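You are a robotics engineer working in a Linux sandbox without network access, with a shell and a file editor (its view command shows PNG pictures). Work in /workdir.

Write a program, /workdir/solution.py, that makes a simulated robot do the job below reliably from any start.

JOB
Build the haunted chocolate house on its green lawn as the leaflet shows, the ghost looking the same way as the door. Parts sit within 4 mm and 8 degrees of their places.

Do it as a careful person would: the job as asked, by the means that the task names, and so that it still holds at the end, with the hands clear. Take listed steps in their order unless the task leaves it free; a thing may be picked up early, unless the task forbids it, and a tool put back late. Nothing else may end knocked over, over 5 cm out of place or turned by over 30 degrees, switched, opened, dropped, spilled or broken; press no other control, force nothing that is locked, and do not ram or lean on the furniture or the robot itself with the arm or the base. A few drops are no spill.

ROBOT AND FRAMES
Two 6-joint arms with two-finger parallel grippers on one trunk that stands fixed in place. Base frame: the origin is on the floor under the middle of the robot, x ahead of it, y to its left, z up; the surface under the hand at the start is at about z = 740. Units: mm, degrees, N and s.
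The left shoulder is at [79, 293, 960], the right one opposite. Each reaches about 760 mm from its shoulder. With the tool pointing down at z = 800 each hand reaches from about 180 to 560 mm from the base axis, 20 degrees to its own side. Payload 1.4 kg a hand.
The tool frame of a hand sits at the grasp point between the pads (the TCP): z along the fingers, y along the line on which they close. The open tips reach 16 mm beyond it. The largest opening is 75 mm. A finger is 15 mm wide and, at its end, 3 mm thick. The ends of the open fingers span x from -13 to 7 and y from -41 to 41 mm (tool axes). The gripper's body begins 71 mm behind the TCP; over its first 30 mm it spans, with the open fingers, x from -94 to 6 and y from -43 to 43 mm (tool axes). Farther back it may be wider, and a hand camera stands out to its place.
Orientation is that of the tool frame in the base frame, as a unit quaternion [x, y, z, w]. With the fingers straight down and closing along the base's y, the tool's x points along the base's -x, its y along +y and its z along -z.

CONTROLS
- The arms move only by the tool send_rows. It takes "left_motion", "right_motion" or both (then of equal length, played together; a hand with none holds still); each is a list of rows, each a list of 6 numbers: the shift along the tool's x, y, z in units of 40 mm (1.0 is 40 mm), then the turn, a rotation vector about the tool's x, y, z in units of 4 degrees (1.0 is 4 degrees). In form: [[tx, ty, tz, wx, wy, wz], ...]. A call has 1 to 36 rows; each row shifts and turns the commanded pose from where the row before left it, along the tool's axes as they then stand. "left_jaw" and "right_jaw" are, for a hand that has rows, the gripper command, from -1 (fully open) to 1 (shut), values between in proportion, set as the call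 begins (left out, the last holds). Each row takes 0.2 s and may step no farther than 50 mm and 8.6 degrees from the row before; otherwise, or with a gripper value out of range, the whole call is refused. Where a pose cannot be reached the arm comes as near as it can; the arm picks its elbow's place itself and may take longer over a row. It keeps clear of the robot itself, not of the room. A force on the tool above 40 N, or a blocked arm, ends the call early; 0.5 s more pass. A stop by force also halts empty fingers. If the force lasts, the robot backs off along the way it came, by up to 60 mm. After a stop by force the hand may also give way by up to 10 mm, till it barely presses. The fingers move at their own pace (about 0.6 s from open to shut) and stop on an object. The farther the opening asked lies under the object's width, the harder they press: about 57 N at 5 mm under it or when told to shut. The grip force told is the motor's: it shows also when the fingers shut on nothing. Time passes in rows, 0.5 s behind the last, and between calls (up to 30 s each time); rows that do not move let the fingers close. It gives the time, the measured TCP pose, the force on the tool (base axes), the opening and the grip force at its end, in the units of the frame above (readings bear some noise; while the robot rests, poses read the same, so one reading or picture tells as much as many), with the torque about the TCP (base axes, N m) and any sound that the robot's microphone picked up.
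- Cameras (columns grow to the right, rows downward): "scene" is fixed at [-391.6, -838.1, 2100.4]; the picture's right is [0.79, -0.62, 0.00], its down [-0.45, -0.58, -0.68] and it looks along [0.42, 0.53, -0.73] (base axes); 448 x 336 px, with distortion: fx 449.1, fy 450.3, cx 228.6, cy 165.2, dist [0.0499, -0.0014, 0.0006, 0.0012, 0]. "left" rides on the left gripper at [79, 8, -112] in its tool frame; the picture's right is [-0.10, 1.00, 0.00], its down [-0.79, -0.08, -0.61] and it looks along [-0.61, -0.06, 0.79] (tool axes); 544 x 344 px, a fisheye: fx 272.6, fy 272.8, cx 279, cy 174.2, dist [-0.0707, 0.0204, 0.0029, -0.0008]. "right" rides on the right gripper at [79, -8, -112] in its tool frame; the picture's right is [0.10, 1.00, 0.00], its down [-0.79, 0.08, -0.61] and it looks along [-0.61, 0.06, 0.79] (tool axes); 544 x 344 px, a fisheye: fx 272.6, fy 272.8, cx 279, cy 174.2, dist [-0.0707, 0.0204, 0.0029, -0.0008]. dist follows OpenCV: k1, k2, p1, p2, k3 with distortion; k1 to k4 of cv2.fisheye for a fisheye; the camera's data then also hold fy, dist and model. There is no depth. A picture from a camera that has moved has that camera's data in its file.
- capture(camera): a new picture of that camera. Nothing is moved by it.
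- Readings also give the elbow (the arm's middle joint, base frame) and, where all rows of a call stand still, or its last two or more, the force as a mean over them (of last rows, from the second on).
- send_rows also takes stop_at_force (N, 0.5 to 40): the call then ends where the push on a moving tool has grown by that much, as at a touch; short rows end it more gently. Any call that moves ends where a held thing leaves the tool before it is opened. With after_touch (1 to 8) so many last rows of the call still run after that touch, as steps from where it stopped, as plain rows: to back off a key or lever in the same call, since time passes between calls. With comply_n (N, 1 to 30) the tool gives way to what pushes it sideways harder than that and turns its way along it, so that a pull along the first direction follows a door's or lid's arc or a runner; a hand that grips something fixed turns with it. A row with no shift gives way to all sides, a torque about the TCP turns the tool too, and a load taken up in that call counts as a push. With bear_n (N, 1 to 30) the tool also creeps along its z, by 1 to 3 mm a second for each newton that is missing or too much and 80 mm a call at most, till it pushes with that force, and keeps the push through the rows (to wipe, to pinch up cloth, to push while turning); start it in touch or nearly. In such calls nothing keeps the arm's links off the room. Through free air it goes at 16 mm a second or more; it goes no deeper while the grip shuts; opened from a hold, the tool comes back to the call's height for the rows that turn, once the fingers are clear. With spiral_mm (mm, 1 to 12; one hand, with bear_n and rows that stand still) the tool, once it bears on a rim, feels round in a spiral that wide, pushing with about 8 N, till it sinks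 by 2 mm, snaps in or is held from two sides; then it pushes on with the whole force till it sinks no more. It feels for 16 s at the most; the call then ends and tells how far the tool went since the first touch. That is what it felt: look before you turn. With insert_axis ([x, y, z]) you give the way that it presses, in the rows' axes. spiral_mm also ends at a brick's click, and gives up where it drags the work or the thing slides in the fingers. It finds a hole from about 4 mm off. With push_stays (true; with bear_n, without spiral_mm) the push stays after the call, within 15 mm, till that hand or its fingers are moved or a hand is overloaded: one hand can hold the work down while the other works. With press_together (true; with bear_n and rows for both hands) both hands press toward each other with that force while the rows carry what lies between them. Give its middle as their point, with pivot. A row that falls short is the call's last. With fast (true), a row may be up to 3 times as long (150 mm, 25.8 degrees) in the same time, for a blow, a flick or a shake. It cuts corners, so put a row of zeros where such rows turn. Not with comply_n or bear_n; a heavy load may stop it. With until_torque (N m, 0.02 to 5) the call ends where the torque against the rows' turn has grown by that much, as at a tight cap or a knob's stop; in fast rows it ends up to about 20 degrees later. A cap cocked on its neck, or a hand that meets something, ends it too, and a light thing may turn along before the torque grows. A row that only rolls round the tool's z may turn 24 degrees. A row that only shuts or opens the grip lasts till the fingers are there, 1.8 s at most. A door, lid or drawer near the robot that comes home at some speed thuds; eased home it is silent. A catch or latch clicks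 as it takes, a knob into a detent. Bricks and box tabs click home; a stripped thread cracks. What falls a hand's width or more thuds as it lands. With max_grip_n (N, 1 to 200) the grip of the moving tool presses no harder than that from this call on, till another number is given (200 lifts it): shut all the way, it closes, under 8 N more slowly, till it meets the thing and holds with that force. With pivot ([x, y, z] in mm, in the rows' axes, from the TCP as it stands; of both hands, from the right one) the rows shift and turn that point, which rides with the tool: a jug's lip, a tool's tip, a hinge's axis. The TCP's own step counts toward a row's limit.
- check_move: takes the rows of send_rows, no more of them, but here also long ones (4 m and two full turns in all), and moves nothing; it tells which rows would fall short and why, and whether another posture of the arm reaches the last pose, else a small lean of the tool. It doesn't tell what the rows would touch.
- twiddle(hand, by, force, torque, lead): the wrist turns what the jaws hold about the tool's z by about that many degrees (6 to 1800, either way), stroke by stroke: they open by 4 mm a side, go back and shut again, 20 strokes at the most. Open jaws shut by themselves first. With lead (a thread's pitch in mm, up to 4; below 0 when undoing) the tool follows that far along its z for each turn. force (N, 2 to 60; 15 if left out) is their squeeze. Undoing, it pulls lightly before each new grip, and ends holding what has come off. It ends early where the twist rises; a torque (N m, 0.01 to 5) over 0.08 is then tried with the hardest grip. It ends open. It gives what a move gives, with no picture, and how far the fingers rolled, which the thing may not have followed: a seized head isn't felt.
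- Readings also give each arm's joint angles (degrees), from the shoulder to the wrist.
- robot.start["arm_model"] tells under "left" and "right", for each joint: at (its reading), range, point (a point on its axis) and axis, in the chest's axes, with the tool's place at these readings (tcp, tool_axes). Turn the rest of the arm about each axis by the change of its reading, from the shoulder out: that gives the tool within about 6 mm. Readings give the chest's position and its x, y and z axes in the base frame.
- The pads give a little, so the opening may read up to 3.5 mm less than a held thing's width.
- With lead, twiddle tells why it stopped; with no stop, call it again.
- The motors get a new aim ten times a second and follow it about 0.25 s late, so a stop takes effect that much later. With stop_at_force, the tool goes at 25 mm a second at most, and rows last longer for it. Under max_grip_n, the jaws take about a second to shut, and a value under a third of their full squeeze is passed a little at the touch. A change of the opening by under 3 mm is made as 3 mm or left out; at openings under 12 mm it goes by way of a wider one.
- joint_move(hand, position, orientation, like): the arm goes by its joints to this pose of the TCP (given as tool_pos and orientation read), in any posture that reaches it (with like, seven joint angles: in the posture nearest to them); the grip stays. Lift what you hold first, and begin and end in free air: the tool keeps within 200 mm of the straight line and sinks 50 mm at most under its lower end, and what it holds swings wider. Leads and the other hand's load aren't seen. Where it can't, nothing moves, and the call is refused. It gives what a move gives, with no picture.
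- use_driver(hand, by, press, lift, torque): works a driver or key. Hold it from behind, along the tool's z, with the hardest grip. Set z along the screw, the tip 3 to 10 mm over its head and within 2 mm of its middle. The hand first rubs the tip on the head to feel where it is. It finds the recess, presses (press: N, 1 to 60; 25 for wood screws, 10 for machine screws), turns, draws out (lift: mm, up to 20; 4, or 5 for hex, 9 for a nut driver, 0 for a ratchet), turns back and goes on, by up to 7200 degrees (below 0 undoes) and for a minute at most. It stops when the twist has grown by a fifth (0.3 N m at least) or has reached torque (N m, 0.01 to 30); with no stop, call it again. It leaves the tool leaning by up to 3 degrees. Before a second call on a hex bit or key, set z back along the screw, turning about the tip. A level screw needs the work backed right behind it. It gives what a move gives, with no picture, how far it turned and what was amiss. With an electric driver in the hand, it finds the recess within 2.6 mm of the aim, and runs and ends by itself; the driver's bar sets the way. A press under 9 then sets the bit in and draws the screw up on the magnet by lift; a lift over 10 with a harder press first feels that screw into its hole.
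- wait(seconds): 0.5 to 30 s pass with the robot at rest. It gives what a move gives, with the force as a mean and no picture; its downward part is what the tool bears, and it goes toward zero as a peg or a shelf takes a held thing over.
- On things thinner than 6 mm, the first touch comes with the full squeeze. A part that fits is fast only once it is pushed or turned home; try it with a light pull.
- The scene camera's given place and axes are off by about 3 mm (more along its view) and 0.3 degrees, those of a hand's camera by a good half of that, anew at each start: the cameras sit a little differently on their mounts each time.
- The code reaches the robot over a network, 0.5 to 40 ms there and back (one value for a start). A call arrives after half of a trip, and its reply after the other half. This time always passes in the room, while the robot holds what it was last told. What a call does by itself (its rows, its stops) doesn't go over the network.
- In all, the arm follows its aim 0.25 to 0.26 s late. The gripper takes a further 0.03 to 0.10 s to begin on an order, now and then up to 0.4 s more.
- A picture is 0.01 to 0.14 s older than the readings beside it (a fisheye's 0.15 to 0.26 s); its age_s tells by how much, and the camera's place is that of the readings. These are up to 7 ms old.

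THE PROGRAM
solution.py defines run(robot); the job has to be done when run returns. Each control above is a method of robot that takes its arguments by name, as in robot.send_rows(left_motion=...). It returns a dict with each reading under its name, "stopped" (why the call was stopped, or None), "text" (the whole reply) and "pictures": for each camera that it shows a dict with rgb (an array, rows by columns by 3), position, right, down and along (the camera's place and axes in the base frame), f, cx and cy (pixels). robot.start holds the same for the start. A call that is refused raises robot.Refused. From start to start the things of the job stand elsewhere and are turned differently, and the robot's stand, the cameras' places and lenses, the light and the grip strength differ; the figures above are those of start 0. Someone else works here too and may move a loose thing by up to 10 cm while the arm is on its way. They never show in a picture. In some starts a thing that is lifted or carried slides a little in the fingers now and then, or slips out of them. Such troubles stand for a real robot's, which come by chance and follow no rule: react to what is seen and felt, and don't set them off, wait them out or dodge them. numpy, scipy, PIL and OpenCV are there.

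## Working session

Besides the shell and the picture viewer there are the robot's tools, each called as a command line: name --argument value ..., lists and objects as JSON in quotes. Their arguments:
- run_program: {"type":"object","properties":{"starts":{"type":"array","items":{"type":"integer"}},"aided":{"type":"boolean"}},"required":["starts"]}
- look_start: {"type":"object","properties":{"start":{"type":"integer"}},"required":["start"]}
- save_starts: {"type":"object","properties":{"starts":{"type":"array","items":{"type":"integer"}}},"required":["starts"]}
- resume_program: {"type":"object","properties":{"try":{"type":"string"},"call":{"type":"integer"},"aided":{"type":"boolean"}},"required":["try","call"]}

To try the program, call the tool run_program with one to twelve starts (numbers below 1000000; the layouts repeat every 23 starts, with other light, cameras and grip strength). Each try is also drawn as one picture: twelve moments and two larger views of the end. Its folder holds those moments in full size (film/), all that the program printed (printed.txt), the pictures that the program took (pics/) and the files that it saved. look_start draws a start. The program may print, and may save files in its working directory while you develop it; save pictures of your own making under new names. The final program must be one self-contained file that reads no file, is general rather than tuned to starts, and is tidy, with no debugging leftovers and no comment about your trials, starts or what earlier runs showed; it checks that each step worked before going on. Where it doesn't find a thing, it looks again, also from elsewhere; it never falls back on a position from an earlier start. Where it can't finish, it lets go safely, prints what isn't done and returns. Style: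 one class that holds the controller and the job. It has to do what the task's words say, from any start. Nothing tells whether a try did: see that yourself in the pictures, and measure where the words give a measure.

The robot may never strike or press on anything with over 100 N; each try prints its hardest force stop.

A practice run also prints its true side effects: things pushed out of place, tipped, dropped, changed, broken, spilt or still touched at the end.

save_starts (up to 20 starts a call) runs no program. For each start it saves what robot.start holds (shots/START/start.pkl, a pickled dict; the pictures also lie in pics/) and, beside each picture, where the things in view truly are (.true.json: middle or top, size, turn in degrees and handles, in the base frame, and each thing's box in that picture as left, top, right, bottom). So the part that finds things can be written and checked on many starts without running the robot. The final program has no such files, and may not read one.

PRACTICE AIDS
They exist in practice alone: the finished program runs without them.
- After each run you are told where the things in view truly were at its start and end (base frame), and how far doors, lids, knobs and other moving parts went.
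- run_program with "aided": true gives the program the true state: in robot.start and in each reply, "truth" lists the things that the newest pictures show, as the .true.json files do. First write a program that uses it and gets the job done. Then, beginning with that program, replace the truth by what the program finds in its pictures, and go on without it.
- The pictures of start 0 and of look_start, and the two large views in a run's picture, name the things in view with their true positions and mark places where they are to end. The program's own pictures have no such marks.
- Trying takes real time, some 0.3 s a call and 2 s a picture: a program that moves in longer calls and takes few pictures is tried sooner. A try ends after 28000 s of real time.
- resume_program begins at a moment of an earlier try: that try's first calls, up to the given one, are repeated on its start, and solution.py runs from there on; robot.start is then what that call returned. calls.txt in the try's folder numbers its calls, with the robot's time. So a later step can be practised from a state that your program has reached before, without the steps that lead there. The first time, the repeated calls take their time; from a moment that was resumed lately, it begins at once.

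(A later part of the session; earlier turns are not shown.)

run_program --starts '[84,85,86,87,89,90,91,92,93,94,95,96]' --aided true

```text
start 84: the program ran to its end; ended at 838 s after 602 calls; force stops 0; side effects: none; picture: runs/037_start84/film.png
truly, at the start (base frame, mm): chocolate lawn middle [428.0, 184.0, 748.0], turned 176.0 degrees; moon gable middle [493.0, 417.0, 807.0], turned -98.0 degrees; door gable middle [445.0, 424.0, 807.0], turned -98.0 degrees; purple roof middle [499.0, -105.0, 786.0], turned -172.0 degrees; side wall middle [398.0, 431.0, 780.0], turned -98.0 degrees; side wall middle [350.0, 438.0, 780.0], turned -98.0 degrees; round tower middle [329.0, 20.0, 799.0], turned 155.0 degrees; purple spire middle [653.0, -178.0, 772.0], turned -122.0 degrees; tombstone middle [307.0, 473.0, 770.0], turned -98.0 degrees; tombstone middle [299.0, 418.0, 770.0], turned -98.0 degrees; chocolate ghost middle [377.0, -102.0, 769.0], turned -114.0 degrees; chocolate pumpkin middle [266.0, -78.0, 763.0], turned 44.0 degrees; slotted block middle [398.0, 431.0, 749.0], turned -98.0 degrees
truly, at the end (base frame, mm): chocolate lawn middle [428.0, 184.0, 748.0], turned 176.0 degrees; moon gable middle [449.0, 119.0, 805.0], turned 176.0 degrees; door gable middle [454.0, 201.0, 805.0], turned 176.0 degrees; purple roof middle [452.0, 161.0, 852.0], turned 176.0 degrees; side wall middle [401.0, 164.0, 778.0], turned 86.0 degrees; round tower middle [346.0, 156.0, 805.0], turned -177.0 degrees; purple spire middle [347.0, 157.0, 887.0], turned -50.0 degrees; tombstone middle [486.0, 240.0, 768.0], turned -4.0 degrees; tombstone middle [528.0, 238.0, 768.0], turned 177.0 degrees; chocolate ghost middle [343.0,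 237.0, 775.0], turned 176.0 degrees; chocolate pumpkin middle [403.0, 241.0, 769.0], turned 100.0 degrees; slotted block middle [398.0, 431.0, 749.0], turned -98.0 degrees
real 1681 s, cpu 97 s, sim 838 s, left 0

start 85: the program ran to its end; ended at 933 s after 667 calls; force stops 0; side effects: none; picture: runs/037_start85/film.png
truly, at the start (base frame, mm): chocolate lawn middle [485.0, 50.0, 748.0], turned -175.0 degrees; moon gable middle [639.0, 299.0, 807.0], turned -120.0 degrees; door gable middle [597.0, 323.0, 807.0], turned -120.0 degrees; purple roof middle [620.0, -168.0, 786.0], turned 81.0 degrees; side wall middle [556.0, 347.0, 780.0], turned -120.0 degrees; side wall middle [514.0, 370.0, 780.0], turned -120.0 degrees; round tower middle [440.0, -162.0, 799.0], turned -172.0 degrees; purple spire middle [415.0, -317.0, 772.0], turned 14.0 degrees; tombstone middle [487.0, 419.0, 770.0], turned -120.0 degrees; tombstone middle [459.0, 370.0, 770.0], turned -120.0 degrees; chocolate ghost middle [681.0, 23.0, 769.0], turned -167.0 degrees; chocolate pumpkin middle [525.0, -291.0, 763.0], turned 90.0 degrees; slotted block middle [556.0, 347.0, 749.0], turned -120.0 degrees
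truly, at the end (base frame, mm): chocolate lawn middle [448.0, 83.0, 748.0], turned -118.0 degrees; moon gable middle [515.0, 75.0, 805.0], turned 61.0 degrees; door gable middle [444.0, 115.0, 805.0], turned -119.0 degrees; purple roof middle [480.0, 95.0, 852.0], turned 61.0 degrees; side wall middle [455.0, 50.0, 778.0], turned 151.0 degrees; side wall middle [503.0, 139.0, 778.0], turned 152.0 degrees; round tower middle [439.0, -2.0, 805.0], turned -156.0 degrees; purple spire middle [439.0, -1.0, 887.0], turned 140.0 degrees; tombstone middle [422.0, 160.0, 768.0], turned -119.0 degrees; tombstone middle [441.0, 196.0, 768.0], turned -118.0 degrees; chocolate ghost middle [365.0, 28.0, 775.0], turned -121.0 degrees; chocolate pumpkin middle [386.0, 85.0, 769.0], turned 137.0 degrees
real 1779 s, cpu 108 s, sim 933 s, left 0

start 86: the program ran to its end; ended at 993 s after 681 calls; force stops 0; side effects: none; picture: runs/037_start86/film.png
truly, at the start (base frame, mm): chocolate lawn middle [563.0, 106.0, 748.0], turned 175.0 degrees; moon gable middle [585.0, 317.0, 807.0], turned -86.0 degrees; door gable middle [537.0, 313.0, 807.0], turned -86.0 degrees; purple roof middle [728.0, -306.0, 786.0], turned -101.0 degrees; side wall middle [489.0, 310.0, 780.0], turned -86.0 degrees; side wall middle [441.0, 307.0, 780.0], turned -86.0 degrees; round tower middle [476.0, -163.0, 799.0], turned -144.0 degrees; purple spire middle [352.0, 8.0, 772.0], turned 167.0 degrees; tombstone middle [391.0, 331.0, 770.0], turned -86.0 degrees; tombstone middle [395.0, 275.0, 770.0], turned -86.0 degrees; chocolate ghost middle [393.0, -191.0, 769.0], turned -54.0 degrees; chocolate pumpkin middle [407.0, -64.0, 763.0], turned -73.0 degrees; slotted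 block middle [489.0, 310.0, 749.0], turned -86.0 degrees
truly, at the end (base frame, mm): chocolate lawn middle [580.0, -9.0, 748.0], turned -100.0 degrees; moon gable middle [645.0, 6.0, 805.0], turned -100.0 degrees; door gable middle [565.0, 19.0, 805.0], turned -100.0 degrees; purple roof middle [605.0, 12.0, 852.0], turned -100.0 degrees; side wall middle [596.0, -37.0, 778.0], turned 170.0 degrees; round tower middle [597.0, -92.0, 805.0], turned -65.0 degrees; purple spire middle [597.0, -93.0, 887.0], turned 82.0 degrees; tombstone middle [530.0, 55.0, 768.0], turned 80.0 degrees; tombstone middle [537.0, 95.0, 768.0], turned -99.0 degrees; chocolate ghost middle [518.0, -88.0, 775.0], turned -102.0 degrees; chocolate pumpkin middle [520.0, -27.0, 769.0], turned -68.0 degrees; slotted block middle [488.0, 311.0, 749.0], turned -86.0 degrees
real 1823 s, cpu 111 s, sim 992 s, left 0

start 87: the program ran to its end; ended at 1065 s after 837 calls; force stops 0; side effects: none; picture: runs/037_start87/film.png
truly, at the start (base frame, mm): chocolate lawn middle [418.0, 149.0, 748.0], turned 173.0 degrees; moon gable middle [569.0, 435.0, 807.0], turned -63.0 degrees; door gable middle [526.0, 413.0, 807.0], turned -63.0 degrees; purple roof middle [557.0, -290.0, 786.0], turned 166.0 degrees; side wall middle [483.0, 391.0, 780.0], turned -63.0 degrees; side wall middle [441.0, 369.0, 780.0], turned -63.0 degrees; round tower middle [406.0, -285.0, 799.0], turned -116.0 degrees; purple spire middle [570.0, -135.0, 772.0], turned 142.0 degrees; tombstone middle [385.0, 372.0, 770.0], turned -63.0 degrees; tombstone middle [411.0, 323.0, 770.0], turned -63.0 degrees; chocolate ghost middle [294.0, -27.0, 769.0], turned 69.0 degrees; chocolate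 pumpkin middle [296.0, -102.0, 763.0], turned 30.0 degrees; slotted block middle [483.0, 391.0, 749.0], turned -63.0 degrees
truly, at the end (base frame, mm): chocolate lawn middle [418.0, 149.0, 748.0], turned 173.0 degrees; moon gable middle [435.0, 83.0, 805.0], turned -7.0 degrees; door gable middle [445.0, 165.0, 805.0], turned 173.0 degrees; purple roof middle [440.0, 125.0, 852.0], turned 173.0 degrees; side wall middle [390.0, 130.0, 778.0], turned -97.0 degrees; round tower middle [335.0, 126.0, 805.0], turned -64.0 degrees; purple spire middle [335.0, 127.0, 887.0], turned -179.0 degrees; tombstone middle [470.0, 193.0, 778.0], turned -6.0 degrees; tombstone middle [520.0, 197.0, 768.0], turned -7.0 degrees; chocolate ghost middle [294.0, -27.0, 769.0], turned 69.0 degrees; chocolate pumpkin middle [396.0, 208.0, 769.0], turned 68.0 degrees; slotted block middle [483.0, 391.0, 749.0], turned -63.0 degrees
real 2010 s, cpu 155 s, sim 1065 s, left 2

start 89: the program ran to its end; ended at 857 s after 631 calls; force stops 0; side effects: none; picture: runs/037_start89/film.png
truly, at the start (base frame, mm): chocolate lawn middle [449.0, 64.0, 748.0], turned -8.0 degrees; moon gable middle [507.0, 367.0, 807.0], turned -69.0 degrees; door gable middle [463.0, 350.0, 807.0], turned -69.0 degrees; purple roof middle [475.0, -253.0, 786.0], turned -152.0 degrees; side wall middle [418.0, 332.0, 780.0], turned -69.0 degrees; side wall middle [373.0, 315.0, 780.0], turned -69.0 degrees; round tower middle [327.0, -362.0, 799.0], turned -107.0 degrees; purple spire middle [385.0, -111.0, 772.0], turned -153.0 degrees; tombstone middle [318.0, 323.0, 770.0], turned -69.0 degrees; tombstone middle [339.0, 271.0, 770.0], turned -69.0 degrees; chocolate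 ghost middle [288.0, -115.0, 769.0], turned 87.0 degrees; chocolate pumpkin middle [238.0, 121.0, 763.0], turned -60.0 degrees; slotted block middle [418.0, 332.0, 749.0], turned -69.0 degrees
truly, at the end (base frame, mm): chocolate lawn middle [408.0, 63.0, 748.0], turned -26.0 degrees; door gable middle [378.0, 56.0, 805.0], turned -27.0 degrees; purple roof middle [396.0, 93.0, 852.0], turned -26.0 degrees; round tower middle [494.0, 56.0, 805.0], turned -116.0 degrees; purple spire middle [494.0, 55.0, 887.0], turned 154.0 degrees; tombstone middle [333.0, 33.0, 768.0], turned 154.0 degrees; tombstone middle [296.0, 51.0, 768.0], turned 154.0 degrees; chocolate ghost middle [466.0, -19.0, 775.0], turned -26.0 degrees; chocolate pumpkin middle [409.0, 1.0, 769.0], turned -101.0 degrees; slotted block middle [418.0, 332.0, 749.0], turned -69.0 degrees
real 1717 s, cpu 104 s, sim 857 s, left 0

start 90: the program ran to its end; ended at 982 s after 733 calls; force stops 0; side effects: none; picture: runs/037_start90/film.png
truly, at the start (base frame, mm): chocolate lawn middle [544.0, 170.0, 748.0], turned -3.0 degrees; moon gable middle [607.0, 411.0, 807.0], turned -85.0 degrees; door gable middle [560.0, 407.0, 807.0], turned -85.0 degrees; purple roof middle [618.0, -101.0, 786.0], turned -34.0 degrees; side wall middle [512.0, 403.0, 780.0], turned -85.0 degrees; side wall middle [464.0, 399.0, 780.0], turned -85.0 degrees; round tower middle [397.0, -365.0, 799.0], turned -87.0 degrees; purple spire middle [479.0, -142.0, 772.0], turned 112.0 degrees; tombstone middle [414.0, 423.0, 770.0], turned -85.0 degrees; tombstone middle [418.0, 367.0, 770.0], turned -85.0 degrees; chocolate ghost middle [527.0, 23.0, 769.0], turned -113.0 degrees; chocolate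 pumpkin middle [700.0, -259.0, 763.0], turned -53.0 degrees; slotted block middle [512.0, 403.0, 749.0], turned -85.0 degrees
truly, at the end (base frame, mm): chocolate lawn middle [508.0, 169.0, 748.0], turned -3.0 degrees; moon gable middle [486.0, 234.0, 805.0], turned -3.0 degrees; door gable middle [482.0, 151.0, 805.0], turned -3.0 degrees; purple roof middle [484.0, 192.0, 852.0], turned -3.0 degrees; side wall middle [433.0, 195.0, 778.0], turned 87.0 degrees; round tower middle [590.0, 196.0, 805.0], turned -15.0 degrees; purple spire middle [591.0, 196.0, 887.0], turned 107.0 degrees; tombstone middle [451.0, 113.0, 768.0], turned 177.0 degrees; tombstone middle [409.0, 115.0, 768.0], turned 177.0 degrees; chocolate ghost middle [594.0, 116.0, 775.0], turned -5.0 degrees; chocolate pumpkin middle [534.0, 112.0, 769.0], turned 41.0 degrees; slotted block middle [515.0, 405.0, 749.0], turned -87.0 degrees
real 1916 s, cpu 134 s, sim 982 s, left 0

start 91: the program ran to its end; ended at 874 s after 645 calls; force stops 0; side effects: none; picture: runs/037_start91/film.png
truly, at the start (base frame, mm): chocolate lawn middle [476.0, 77.0, 748.0], turned 108.0 degrees; moon gable middle [434.0, 377.0, 807.0], turned -100.0 degrees; door gable middle [386.0, 385.0, 807.0], turned -100.0 degrees; purple roof middle [500.0, -211.0, 786.0], turned -92.0 degrees; side wall middle [339.0, 393.0, 780.0], turned -100.0 degrees; side wall middle [292.0, 401.0, 780.0], turned -100.0 degrees; round tower middle [377.0, -242.0, 799.0], turned 120.0 degrees; purple spire middle [258.0, -60.0, 772.0], turned -24.0 degrees; tombstone middle [249.0, 437.0, 770.0], turned -100.0 degrees; tombstone middle [240.0, 382.0, 770.0], turned -100.0 degrees; chocolate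 ghost middle [290.0, 274.0, 769.0], turned -167.0 degrees; chocolate pumpkin middle [247.0, 14.0, 763.0], turned -115.0 degrees; slotted block middle [339.0, 393.0, 749.0], turned -100.0 degrees
truly, at the end (base frame, mm): chocolate lawn middle [399.0, 115.0, 748.0], turned 146.0 degrees; moon gable middle [384.0, 49.0, 805.0], turned 146.0 degrees; door gable middle [431.0, 116.0, 805.0], turned 146.0 degrees; purple roof middle [407.0, 81.0, 852.0], turned -35.0 degrees; side wall middle [365.0, 111.0, 778.0], turned -125.0 degrees; round tower middle [316.0, 133.0, 805.0], turned 133.0 degrees; purple spire middle [316.0, 133.0, 887.0], turned -57.0 degrees; tombstone middle [478.0, 133.0, 768.0], turned -35.0 degrees; tombstone middle [513.0, 110.0, 768.0], turned 145.0 degrees; chocolate ghost middle [354.0, 203.0, 775.0], turned 146.0 degrees; chocolate pumpkin middle [408.0, 176.0, 769.0], turned 31.0 degrees; slotted block middle [339.0, 393.0, 749.0], turned -100.0 degrees
real 1768 s, cpu 123 s, sim 874 s, left 0

start 92: the program ran to its end; ended at 839 s after 632 calls; force stops 0; side effects: none; picture: runs/037_start92/film.png
truly, at the start (base frame, mm): chocolate lawn middle [433.0, 119.0, 748.0], turned -121.0 degrees; moon gable middle [501.0, 379.0, 807.0], turned -111.0 degrees; door gable middle [456.0, 396.0, 807.0], turned -111.0 degrees; purple roof middle [495.0, -170.0, 786.0], turned -90.0 degrees; side wall middle [411.0, 413.0, 780.0], turned -111.0 degrees; side wall middle [367.0, 430.0, 780.0], turned -111.0 degrees; round tower middle [276.0, -230.0, 799.0], turned 180.0 degrees; purple spire middle [487.0, -298.0, 772.0], turned 147.0 degrees; tombstone middle [332.0, 474.0, 770.0], turned -111.0 degrees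; tombstone middle [312.0, 421.0, 770.0], turned -111.0 degrees; chocolate ghost middle [315.0, -90.0, 769.0], turned -75.0 degrees; chocolate pumpkin middle [599.0, -119.0, 763.0], turned -41.0 degrees; slotted block middle [411.0, 413.0, 749.0], turned -111.0 degrees
truly, at the end (base frame, mm): chocolate lawn middle [433.0, 118.0, 748.0], turned -121.0 degrees; moon gable middle [499.0, 108.0, 805.0], turned -121.0 degrees; door gable middle [430.0, 150.0, 805.0], turned -121.0 degrees; purple roof middle [466.0, 128.0, 852.0], turned -121.0 degrees; side wall middle [439.0, 85.0, 778.0], turned 149.0 degrees; side wall middle [491.0, 172.0, 778.0], turned 149.0 degrees; round tower middle [420.0, 34.0, 805.0], turned -179.0 degrees; purple spire middle [420.0, 34.0, 887.0], turned -168.0 degrees; tombstone middle [409.0, 195.0, 768.0], turned -121.0 degrees; tombstone middle [431.0, 231.0, 768.0], turned -120.0 degrees; chocolate ghost middle [348.0, 67.0, 775.0], turned -121.0 degrees; chocolate pumpkin middle [371.0, 123.0, 769.0], turned -10.0 degrees; slotted block middle [411.0, 413.0, 749.0], turned -111.0 degrees
real 1688 s, cpu 99 s, sim 839 s, left 0

start 93: the program ran to its end; ended at 824 s after 575 calls; force stops 0; side effects: none; picture: runs/037_start93/film.png
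truly, at the start (base frame, mm): chocolate lawn middle [509.0, 31.0, 748.0], turned -24.0 degrees; moon gable middle [655.0, 283.0, 807.0], turned -95.0 degrees; door gable middle [607.0, 287.0, 807.0], turned -95.0 degrees; purple roof middle [641.0, -258.0, 786.0], turned -81.0 degrees; side wall middle [560.0, 291.0, 780.0], turned -95.0 degrees; side wall middle [512.0, 295.0, 780.0], turned -95.0 degrees; round tower middle [438.0, -219.0, 799.0], turned 85.0 degrees; purple spire middle [476.0, -368.0, 772.0], turned 88.0 degrees; tombstone middle [466.0, 327.0, 770.0], turned -95.0 degrees; tombstone middle [462.0, 271.0, 770.0], turned -95.0 degrees; chocolate ghost middle [618.0, -398.0, 769.0], turned -123.0 degrees; chocolate pumpkin middle [373.0, -308.0, 763.0], turned -140.0 degrees; slotted block middle [560.0, 291.0, 749.0], turned -95.0 degrees
truly, at the end (base frame, mm): chocolate lawn middle [425.0, 34.0, 748.0], turned -101.0 degrees; moon gable middle [492.0, 47.0, 805.0], turned -101.0 degrees; door gable middle [412.0, 62.0, 805.0], turned -101.0 degrees; purple roof middle [452.0, 54.0, 852.0], turned -101.0 degrees; side wall middle [442.0, 4.0, 778.0], turned 169.0 degrees; side wall middle [461.0, 105.0, 778.0], turned 169.0 degrees; round tower middle [442.0, -50.0, 805.0], turned 90.0 degrees; purple spire middle [443.0, -50.0, 887.0], turned 107.0 degrees; tombstone middle [377.0, 98.0, 768.0], turned -101.0 degrees; tombstone middle [385.0, 139.0, 768.0], turned 79.0 degrees; chocolate ghost middle [362.0, -43.0, 775.0], turned -100.0 degrees; chocolate pumpkin middle [366.0, 18.0, 769.0], turned -60.0 degrees
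real 1578 s, cpu 92 s, sim 824 s, left 0

start 94: the program ran to its end; ended at 844 s after 631 calls; force stops 0; side effects: none; picture: runs/037_start94/film.png
truly, at the start (base frame, mm): chocolate lawn middle [461.0, 221.0, 748.0], turned -1.0 degrees; moon gable middle [529.0, 514.0, 807.0], turned -62.0 degrees; door gable middle [486.0, 491.0, 807.0], turned -62.0 degrees; purple roof middle [448.0, -196.0, 786.0], turned -85.0 degrees; side wall middle [444.0, 469.0, 780.0], turned -62.0 degrees; side wall middle [401.0, 447.0, 780.0], turned -62.0 degrees; round tower middle [544.0, 9.0, 799.0], turned -52.0 degrees; purple spire middle [284.0, -206.0, 772.0], turned 41.0 degrees; tombstone middle [346.0, 449.0, 770.0], turned -62.0 degrees; tombstone middle [372.0, 400.0, 770.0], turned -62.0 degrees; chocolate ghost middle [323.0, -12.0, 769.0], turned 73.0 degrees; chocolate pumpkin middle [256.0, 294.0, 763.0], turned -29.0 degrees; slotted block middle [444.0, 469.0, 749.0], turned -62.0 degrees
truly, at the end (base frame, mm): chocolate lawn middle [461.0, 221.0, 748.0], turned -1.0 degrees; moon gable middle [436.0, 284.0, 805.0], turned 179.0 degrees; door gable middle [436.0, 202.0, 805.0], turned -1.0 degrees; purple roof middle [436.0, 242.0, 852.0], turned -1.0 degrees; side wall middle [385.0, 244.0, 778.0], turned -91.0 degrees; round tower middle [541.0, 252.0, 805.0], turned -10.0 degrees; purple spire middle [541.0, 251.0, 887.0], turned -125.0 degrees; tombstone middle [406.0, 162.0, 768.0], turned 179.0 degrees; tombstone middle [364.0, 163.0, 768.0], turned -179.0 degrees; chocolate ghost middle [548.0, 173.0, 775.0], turned 0.0 degrees; chocolate pumpkin middle [487.0, 165.0, 769.0], turned -120.0 degrees; slotted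 block middle [444.0, 469.0, 749.0], turned -62.0 degrees
real 1756 s, cpu 115 s, sim 844 s, left 0

start 95: the program ran to its end; ended at 786 s after 581 calls; force stops 0; side effects: none; picture: runs/037_start95/film.png
truly, at the start (base frame, mm): chocolate lawn middle [436.0, 110.0, 748.0], turned -103.0 degrees; moon gable middle [566.0, 374.0, 807.0], turned -97.0 degrees; door gable middle [519.0, 380.0, 807.0], turned -97.0 degrees; purple roof middle [646.0, -33.0, 786.0], turned -87.0 degrees; side wall middle [471.0, 386.0, 780.0], turned -97.0 degrees; side wall middle [424.0, 393.0, 780.0], turned -97.0 degrees; round tower middle [351.0, -203.0, 799.0], turned -11.0 degrees; purple spire middle [638.0, 110.0, 772.0], turned 101.0 degrees; tombstone middle [380.0, 427.0, 770.0], turned -97.0 degrees; tombstone middle [372.0, 371.0, 770.0], turned -97.0 degrees; chocolate ghost middle [450.0, -334.0, 769.0], turned 75.0 degrees; chocolate pumpkin middle [543.0, -275.0, 763.0], turned -124.0 degrees; slotted block middle [471.0, 386.0, 749.0], turned -97.0 degrees
truly, at the end (base frame, mm): chocolate lawn middle [436.0, 110.0, 748.0], turned -103.0 degrees; moon gable middle [503.0, 120.0, 805.0], turned 77.0 degrees; door gable middle [424.0, 138.0, 805.0], turned -103.0 degrees; purple roof middle [462.0, 129.0, 852.0], turned -103.0 degrees; side wall middle [451.0, 79.0, 778.0], turned 167.0 degrees; round tower middle [449.0, 25.0, 805.0], turned -10.0 degrees; purple spire middle [449.0, 24.0, 887.0], turned 148.0 degrees; tombstone middle [390.0, 176.0, 768.0], turned -103.0 degrees; tombstone middle [400.0, 216.0, 768.0], turned -103.0 degrees; chocolate ghost middle [370.0, 36.0, 775.0], turned -105.0 degrees; chocolate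 pumpkin middle [375.0, 96.0, 769.0], turned -78.0 degrees; slotted block middle [471.0, 386.0, 749.0], turned -97.0 degrees
real 1611 s, cpu 94 s, sim 786 s, left 0

start 96: the program ran to its end; ended at 846 s after 572 calls; force stops 0; side effects: none; picture: runs/037_start96/film.png
truly, at the start (base frame, mm): chocolate lawn middle [413.0, 122.0, 748.0], turned 87.0 degrees; moon gable middle [502.0, 416.0, 807.0], turned -78.0 degrees; door gable middle [455.0, 406.0, 807.0], turned -78.0 degrees; purple roof middle [446.0, -252.0, 786.0], turned -98.0 degrees; side wall middle [408.0, 395.0, 780.0], turned -78.0 degrees; side wall middle [361.0, 385.0, 780.0], turned -78.0 degrees; round tower middle [374.0, -127.0, 799.0], turned 63.0 degrees; purple spire middle [259.0, 11.0, 772.0], turned 29.0 degrees; tombstone middle [308.0, 402.0, 770.0], turned -78.0 degrees; tombstone middle [320.0, 347.0, 770.0], turned -78.0 degrees; chocolate ghost middle [211.0, 226.0, 769.0], turned -9.0 degrees; chocolate pumpkin middle [287.0, -85.0, 763.0], turned 117.0 degrees; slotted block middle [408.0, 395.0, 749.0], turned -78.0 degrees; leaflet middle [770.0, 159.0, 873.0], turned -94.0 degrees
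truly, at the end (base frame, mm): chocolate lawn middle [376.0, 120.0, 748.0], turned 144.0 degrees; moon gable middle [360.0, 54.0, 805.0], turned 144.0 degrees; door gable middle [407.0, 121.0, 805.0], turned 144.0 degrees; purple roof middle [385.0, 88.0, 852.0], turned -35.0 degrees; side wall middle [343.0, 117.0, 778.0], turned 55.0 degrees; round tower middle [293.0, 141.0, 805.0], turned 104.0 degrees; purple spire middle [292.0, 141.0, 887.0], turned 129.0 degrees; tombstone middle [455.0, 137.0, 768.0], turned -36.0 degrees; tombstone middle [490.0, 113.0, 768.0], turned -35.0 degrees; chocolate ghost middle [333.0, 210.0, 775.0], turned 143.0 degrees; chocolate pumpkin middle [386.0, 182.0, 769.0], turned 145.0 degrees; slotted block middle [408.0, 395.0, 749.0], turned -78.0 degrees
real 1628 s, cpu 116 s, sim 846 s, left 0
```

```bash
cd /workdir; W=110 ./ev.sh 037_start8* 037_start9* 2>&1 | head -70; grep -vE "  play|  look|in hand|watch from" runs/037_start87/log.txt | awk '/PLACED pump/{f=1} f' | cut -c1-150 | head -60
```

```text
== 037_start8*
runs/037_start84/log.txt:[387 544] STOP left [-1, 0, -0] [7, 69, 0, 36, 71, 89, 1] None; runs/037_start84/log.
== 037_start9*
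runs/037_start90/log.txt:[26 37] DRAG lawn [543 171 -3] -> [503 171 -3] 3; runs/037_start90/log.txt:[151 195] 
[560 734.3] PLACED pumpkin [-0.   0.1 -0.1 -0.7 -0.  -0.3] True
[560 734.3]    truth chocolate pumpkin [ 29.  -55.9  29. ] -105.0 [746.0, 792.0]
[572 749.3]   inspected tomb:20/15
Traceback (most recent call last):
  File "solution.py", line 2595, in logged
    try: action(*a)
         ~~~~~~^^^^
  File "solution.py", line 2578, in advance
    super().advance(thing)
    ~~~~~~~~~~~~~~~^^^^^^^
  File "solution.py", line 2382, in advance
    elif not (upright and cost > AWKWARD and self.ease(part, cost)):
                                             ~~~~~~~~~^^^^^^^^^^^^
  File "solution.py", line 2326, in ease
    eased = (part.parent is self.block and self.draw_block_near() or self.shift_lawn()
                                                                     ~~~~~~~~~~~~~~~^^
  File "solution.py", line 2289, in shift_lawn
    return self.drag(self.lawn, self.drag_path(self.lawn, cost_at, staying))
                                ~~~~~~~~~~~~~~^^^^^^^^^^^^^^^^^^^^^^^^^^^^^
  File "solution.py", line 1624, in drag_path
    costs[ends] = cost_at(poses[ends]) + 20 * crowding[ends]
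                  ~~~~~~~^^^^^^^^^^^^^
  File "solution.py", line 2287, in cost_at
    return (self.effort(lawns, blocks) + pulling).min(1)
            ~~~~~~~~~~~^^^^^^^^^^^^^^^
  File "solution.py", line 1598, in effort
    placing = self.strain(thing, lawns @ between(self.lawn.pose, goal), self.grasp_costs(thing, goal),
  File "solution.py", line 1578, in strain
    free = (distances(obstacles, apply(tools, HAND_BACK[:, :3])) - HAND_BACK[:, 3]).min(-1) > 12 if obstacles else 1
            ~~~~~~~~~^^^^^^^^^^^^^^^^^^^^^^^^^^^^^^^^^^^^^^^^^^^
  File "solution.py", line 466, in distances
    low, high = columns.min(1), columns.max(1)
                ~~~~~~~~~~~^^^
ValueError: zero-size array to reduction operation minimum which has no identity

Trouble: zero-size array to reduction operation minimum which has no identity
[584 763.8]   inspected tomb:20/15
Traceback (most recent call last):
  File "solution.py", line 2595, in logged
    try: action(*a)
         ~~~~~~^^^^
  File "solution.py", line 2578, in advance
    super().advance(thing)
    ~~~~~~~~~~~~~~~^^^^^^^
  File "solution.py", line 2382, in advance
    elif not (upright and cost > AWKWARD and self.ease(part, cost)):
                                             ~~~~~~~~~^^^^^^^^^^^^
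  File "solution.py", line 2326, in ease
    eased = (part.parent is self.block and self.draw_block_near() or self.shift_lawn()
                                                                     ~~~~~~~~~~~~~~~^^
  File "solution.py", line 2289, in shift_lawn
    return self.drag(self.lawn, self.drag_path(self.lawn, cost_at, staying))
                                ~~~~~~~~~~~~~~^^^^^^^^^^^^^^^^^^^^^^^^^^^^^
  File "solution.py", line 1624, in drag_path
    costs[ends] = cost_at(poses[ends]) + 20 * crowding[ends]
                  ~~~~~~~^^^^^^^^^^^^^
  File "solution.py", line 2287, in cost_at
```

```bash
cd /workdir && grep -vE "  play|  look|in hand|watch from|^  File|^    [a-z ~^]|^Traceback|^$|^ValueErr" runs/037_start87/log.txt | awk '/PLACED spire/{f=1} f' | cut -c1-150 | head -30; python3 tw.py 037_start87 380 575 tomb | awk 'NR%2==0' | cut -c1-100 | head -70
```

```text
[419 535.9] PLACED spire [ 0.4  0.1 -0.7 -1.1  0.6 -0.1] True
[419 535.9]    truth purple spire [ 79.7  32.  147. ] 8.0 [855.0, 920.0]
[419 535.9] TAKE tombstone left lean 24 [ 0.  0. 36.] w 30 gap 54.0    cost 8.0
[436 563.4] INSERT tombstone
[467 605.2]   inspected tomb:48/31
[467 605.2] PLACED tombstone [ 0.3  0.2  1.   2.5  0.3 -0.1] True
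[467 605.2]    truth tombstone [-46.3 -50.   38. ] -179.0 [756.0, 800.0]
[467 605.2] TAKE tombstone left lean 16 [ 0.  0. 36.] w 30 gap 54.0    cost 8.4
[483 629.4] INSERT tombstone
[515 669.8]   inspected tomb:86/22
[515 669.8] PLACED tombstone [-0.3 -0.   0.9  0.1 -0.2  0.1] True
[515 669.8]    truth tombstone [-46.3 -50.   38. ] -179.0 [756.0, 800.0]
[515 669.8]    truth tombstone [-95.4 -60.1  28. ] -180.0 [746.0, 790.0]
[515 669.8] TAKE pumpkin left lean 8 [ 0.  0. 31.] w 39.5 gap 63.5    cost 7.6
[531 699.3] INSERT pumpkin
[560 734.3]   inspected pump:69/26
[560 734.3] PLACED pumpkin [-0.   0.1 -0.1 -0.7 -0.  -0.3] True
[560 734.3]    truth chocolate pumpkin [ 29.  -55.9  29. ] -105.0 [746.0, 792.0]
[572 749.3]   inspected tomb:20/15
Trouble: zero-size array to reduction operation minimum which has no identity
[584 763.8]   inspected tomb:20/15
Trouble: zero-size array to reduction operation minimum which has no identity
[596 778.1]   inspected tomb:13/15
Trouble: zero-size array to reduction operation minimum which has no identity
[608 792.6]   inspected tomb:20/15
Trouble: zero-size array to reduction operation minimum which has no identity
[620 806.8]   inspected tomb:25/16
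Trouble: zero-size array to reduction operation minimum which has no identity
[632 820.4]   inspected tomb:25/16
Trouble: zero-size array to reduction operation minimum which has no identity
435 ([-53.1, -68.0], 59.0, -179, 0)
443 ([-56.2, -59.3], 22.0, -179, 12)
451 ([-47.0, -52.1], 26.0, -179, 6)
482 ([-46.3, -50.0], 16.0, -179, 0) ([-94.5, -67.0], 56.0, -180, 0)
490 ([-46.3, -50.0], 16.0, -179, 0) ([-96.4, -60.2], 19.0, -180, 12)
498 ([-46.3, -50.0], 16.0, -179, 0) ([-95.4, -60.1], 6.0, -180, 1)
```

```bash
cd /workdir && for r in runs/037_*; do echo "$(basename $r): $(grep -E 'Trouble' $r/log.txt | sort | uniq -c | tr -s ' ' | tr '\n' ';' | cut -c1-200)"; done
```

```text
037_start84:  1 Trouble: a pose is out of reach;
037_start85:  1 Trouble: the spire slipped out;
037_start86:  1 Trouble: the lawn slipped out; 1 Trouble: the roof slipped out;
037_start87:  1 Trouble: the spire is not where it was; 1 Trouble: the tower did not go in; 23 Trouble: zero-size array to reduction operation minimum which has no identity;
037_start89:  1 Trouble: the spire is not where it was;
037_start90:  1 Trouble: row 1 steps farther than a row can; nothing moved; 1 Trouble: the pumpkin slipped out;
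037_start91: 
037_start92: 
037_start93: 
037_start94:  1 Trouble: the tombstone did not go in;
037_start95: 
037_start96:  1 Trouble: the pumpkin is not where it was;
```

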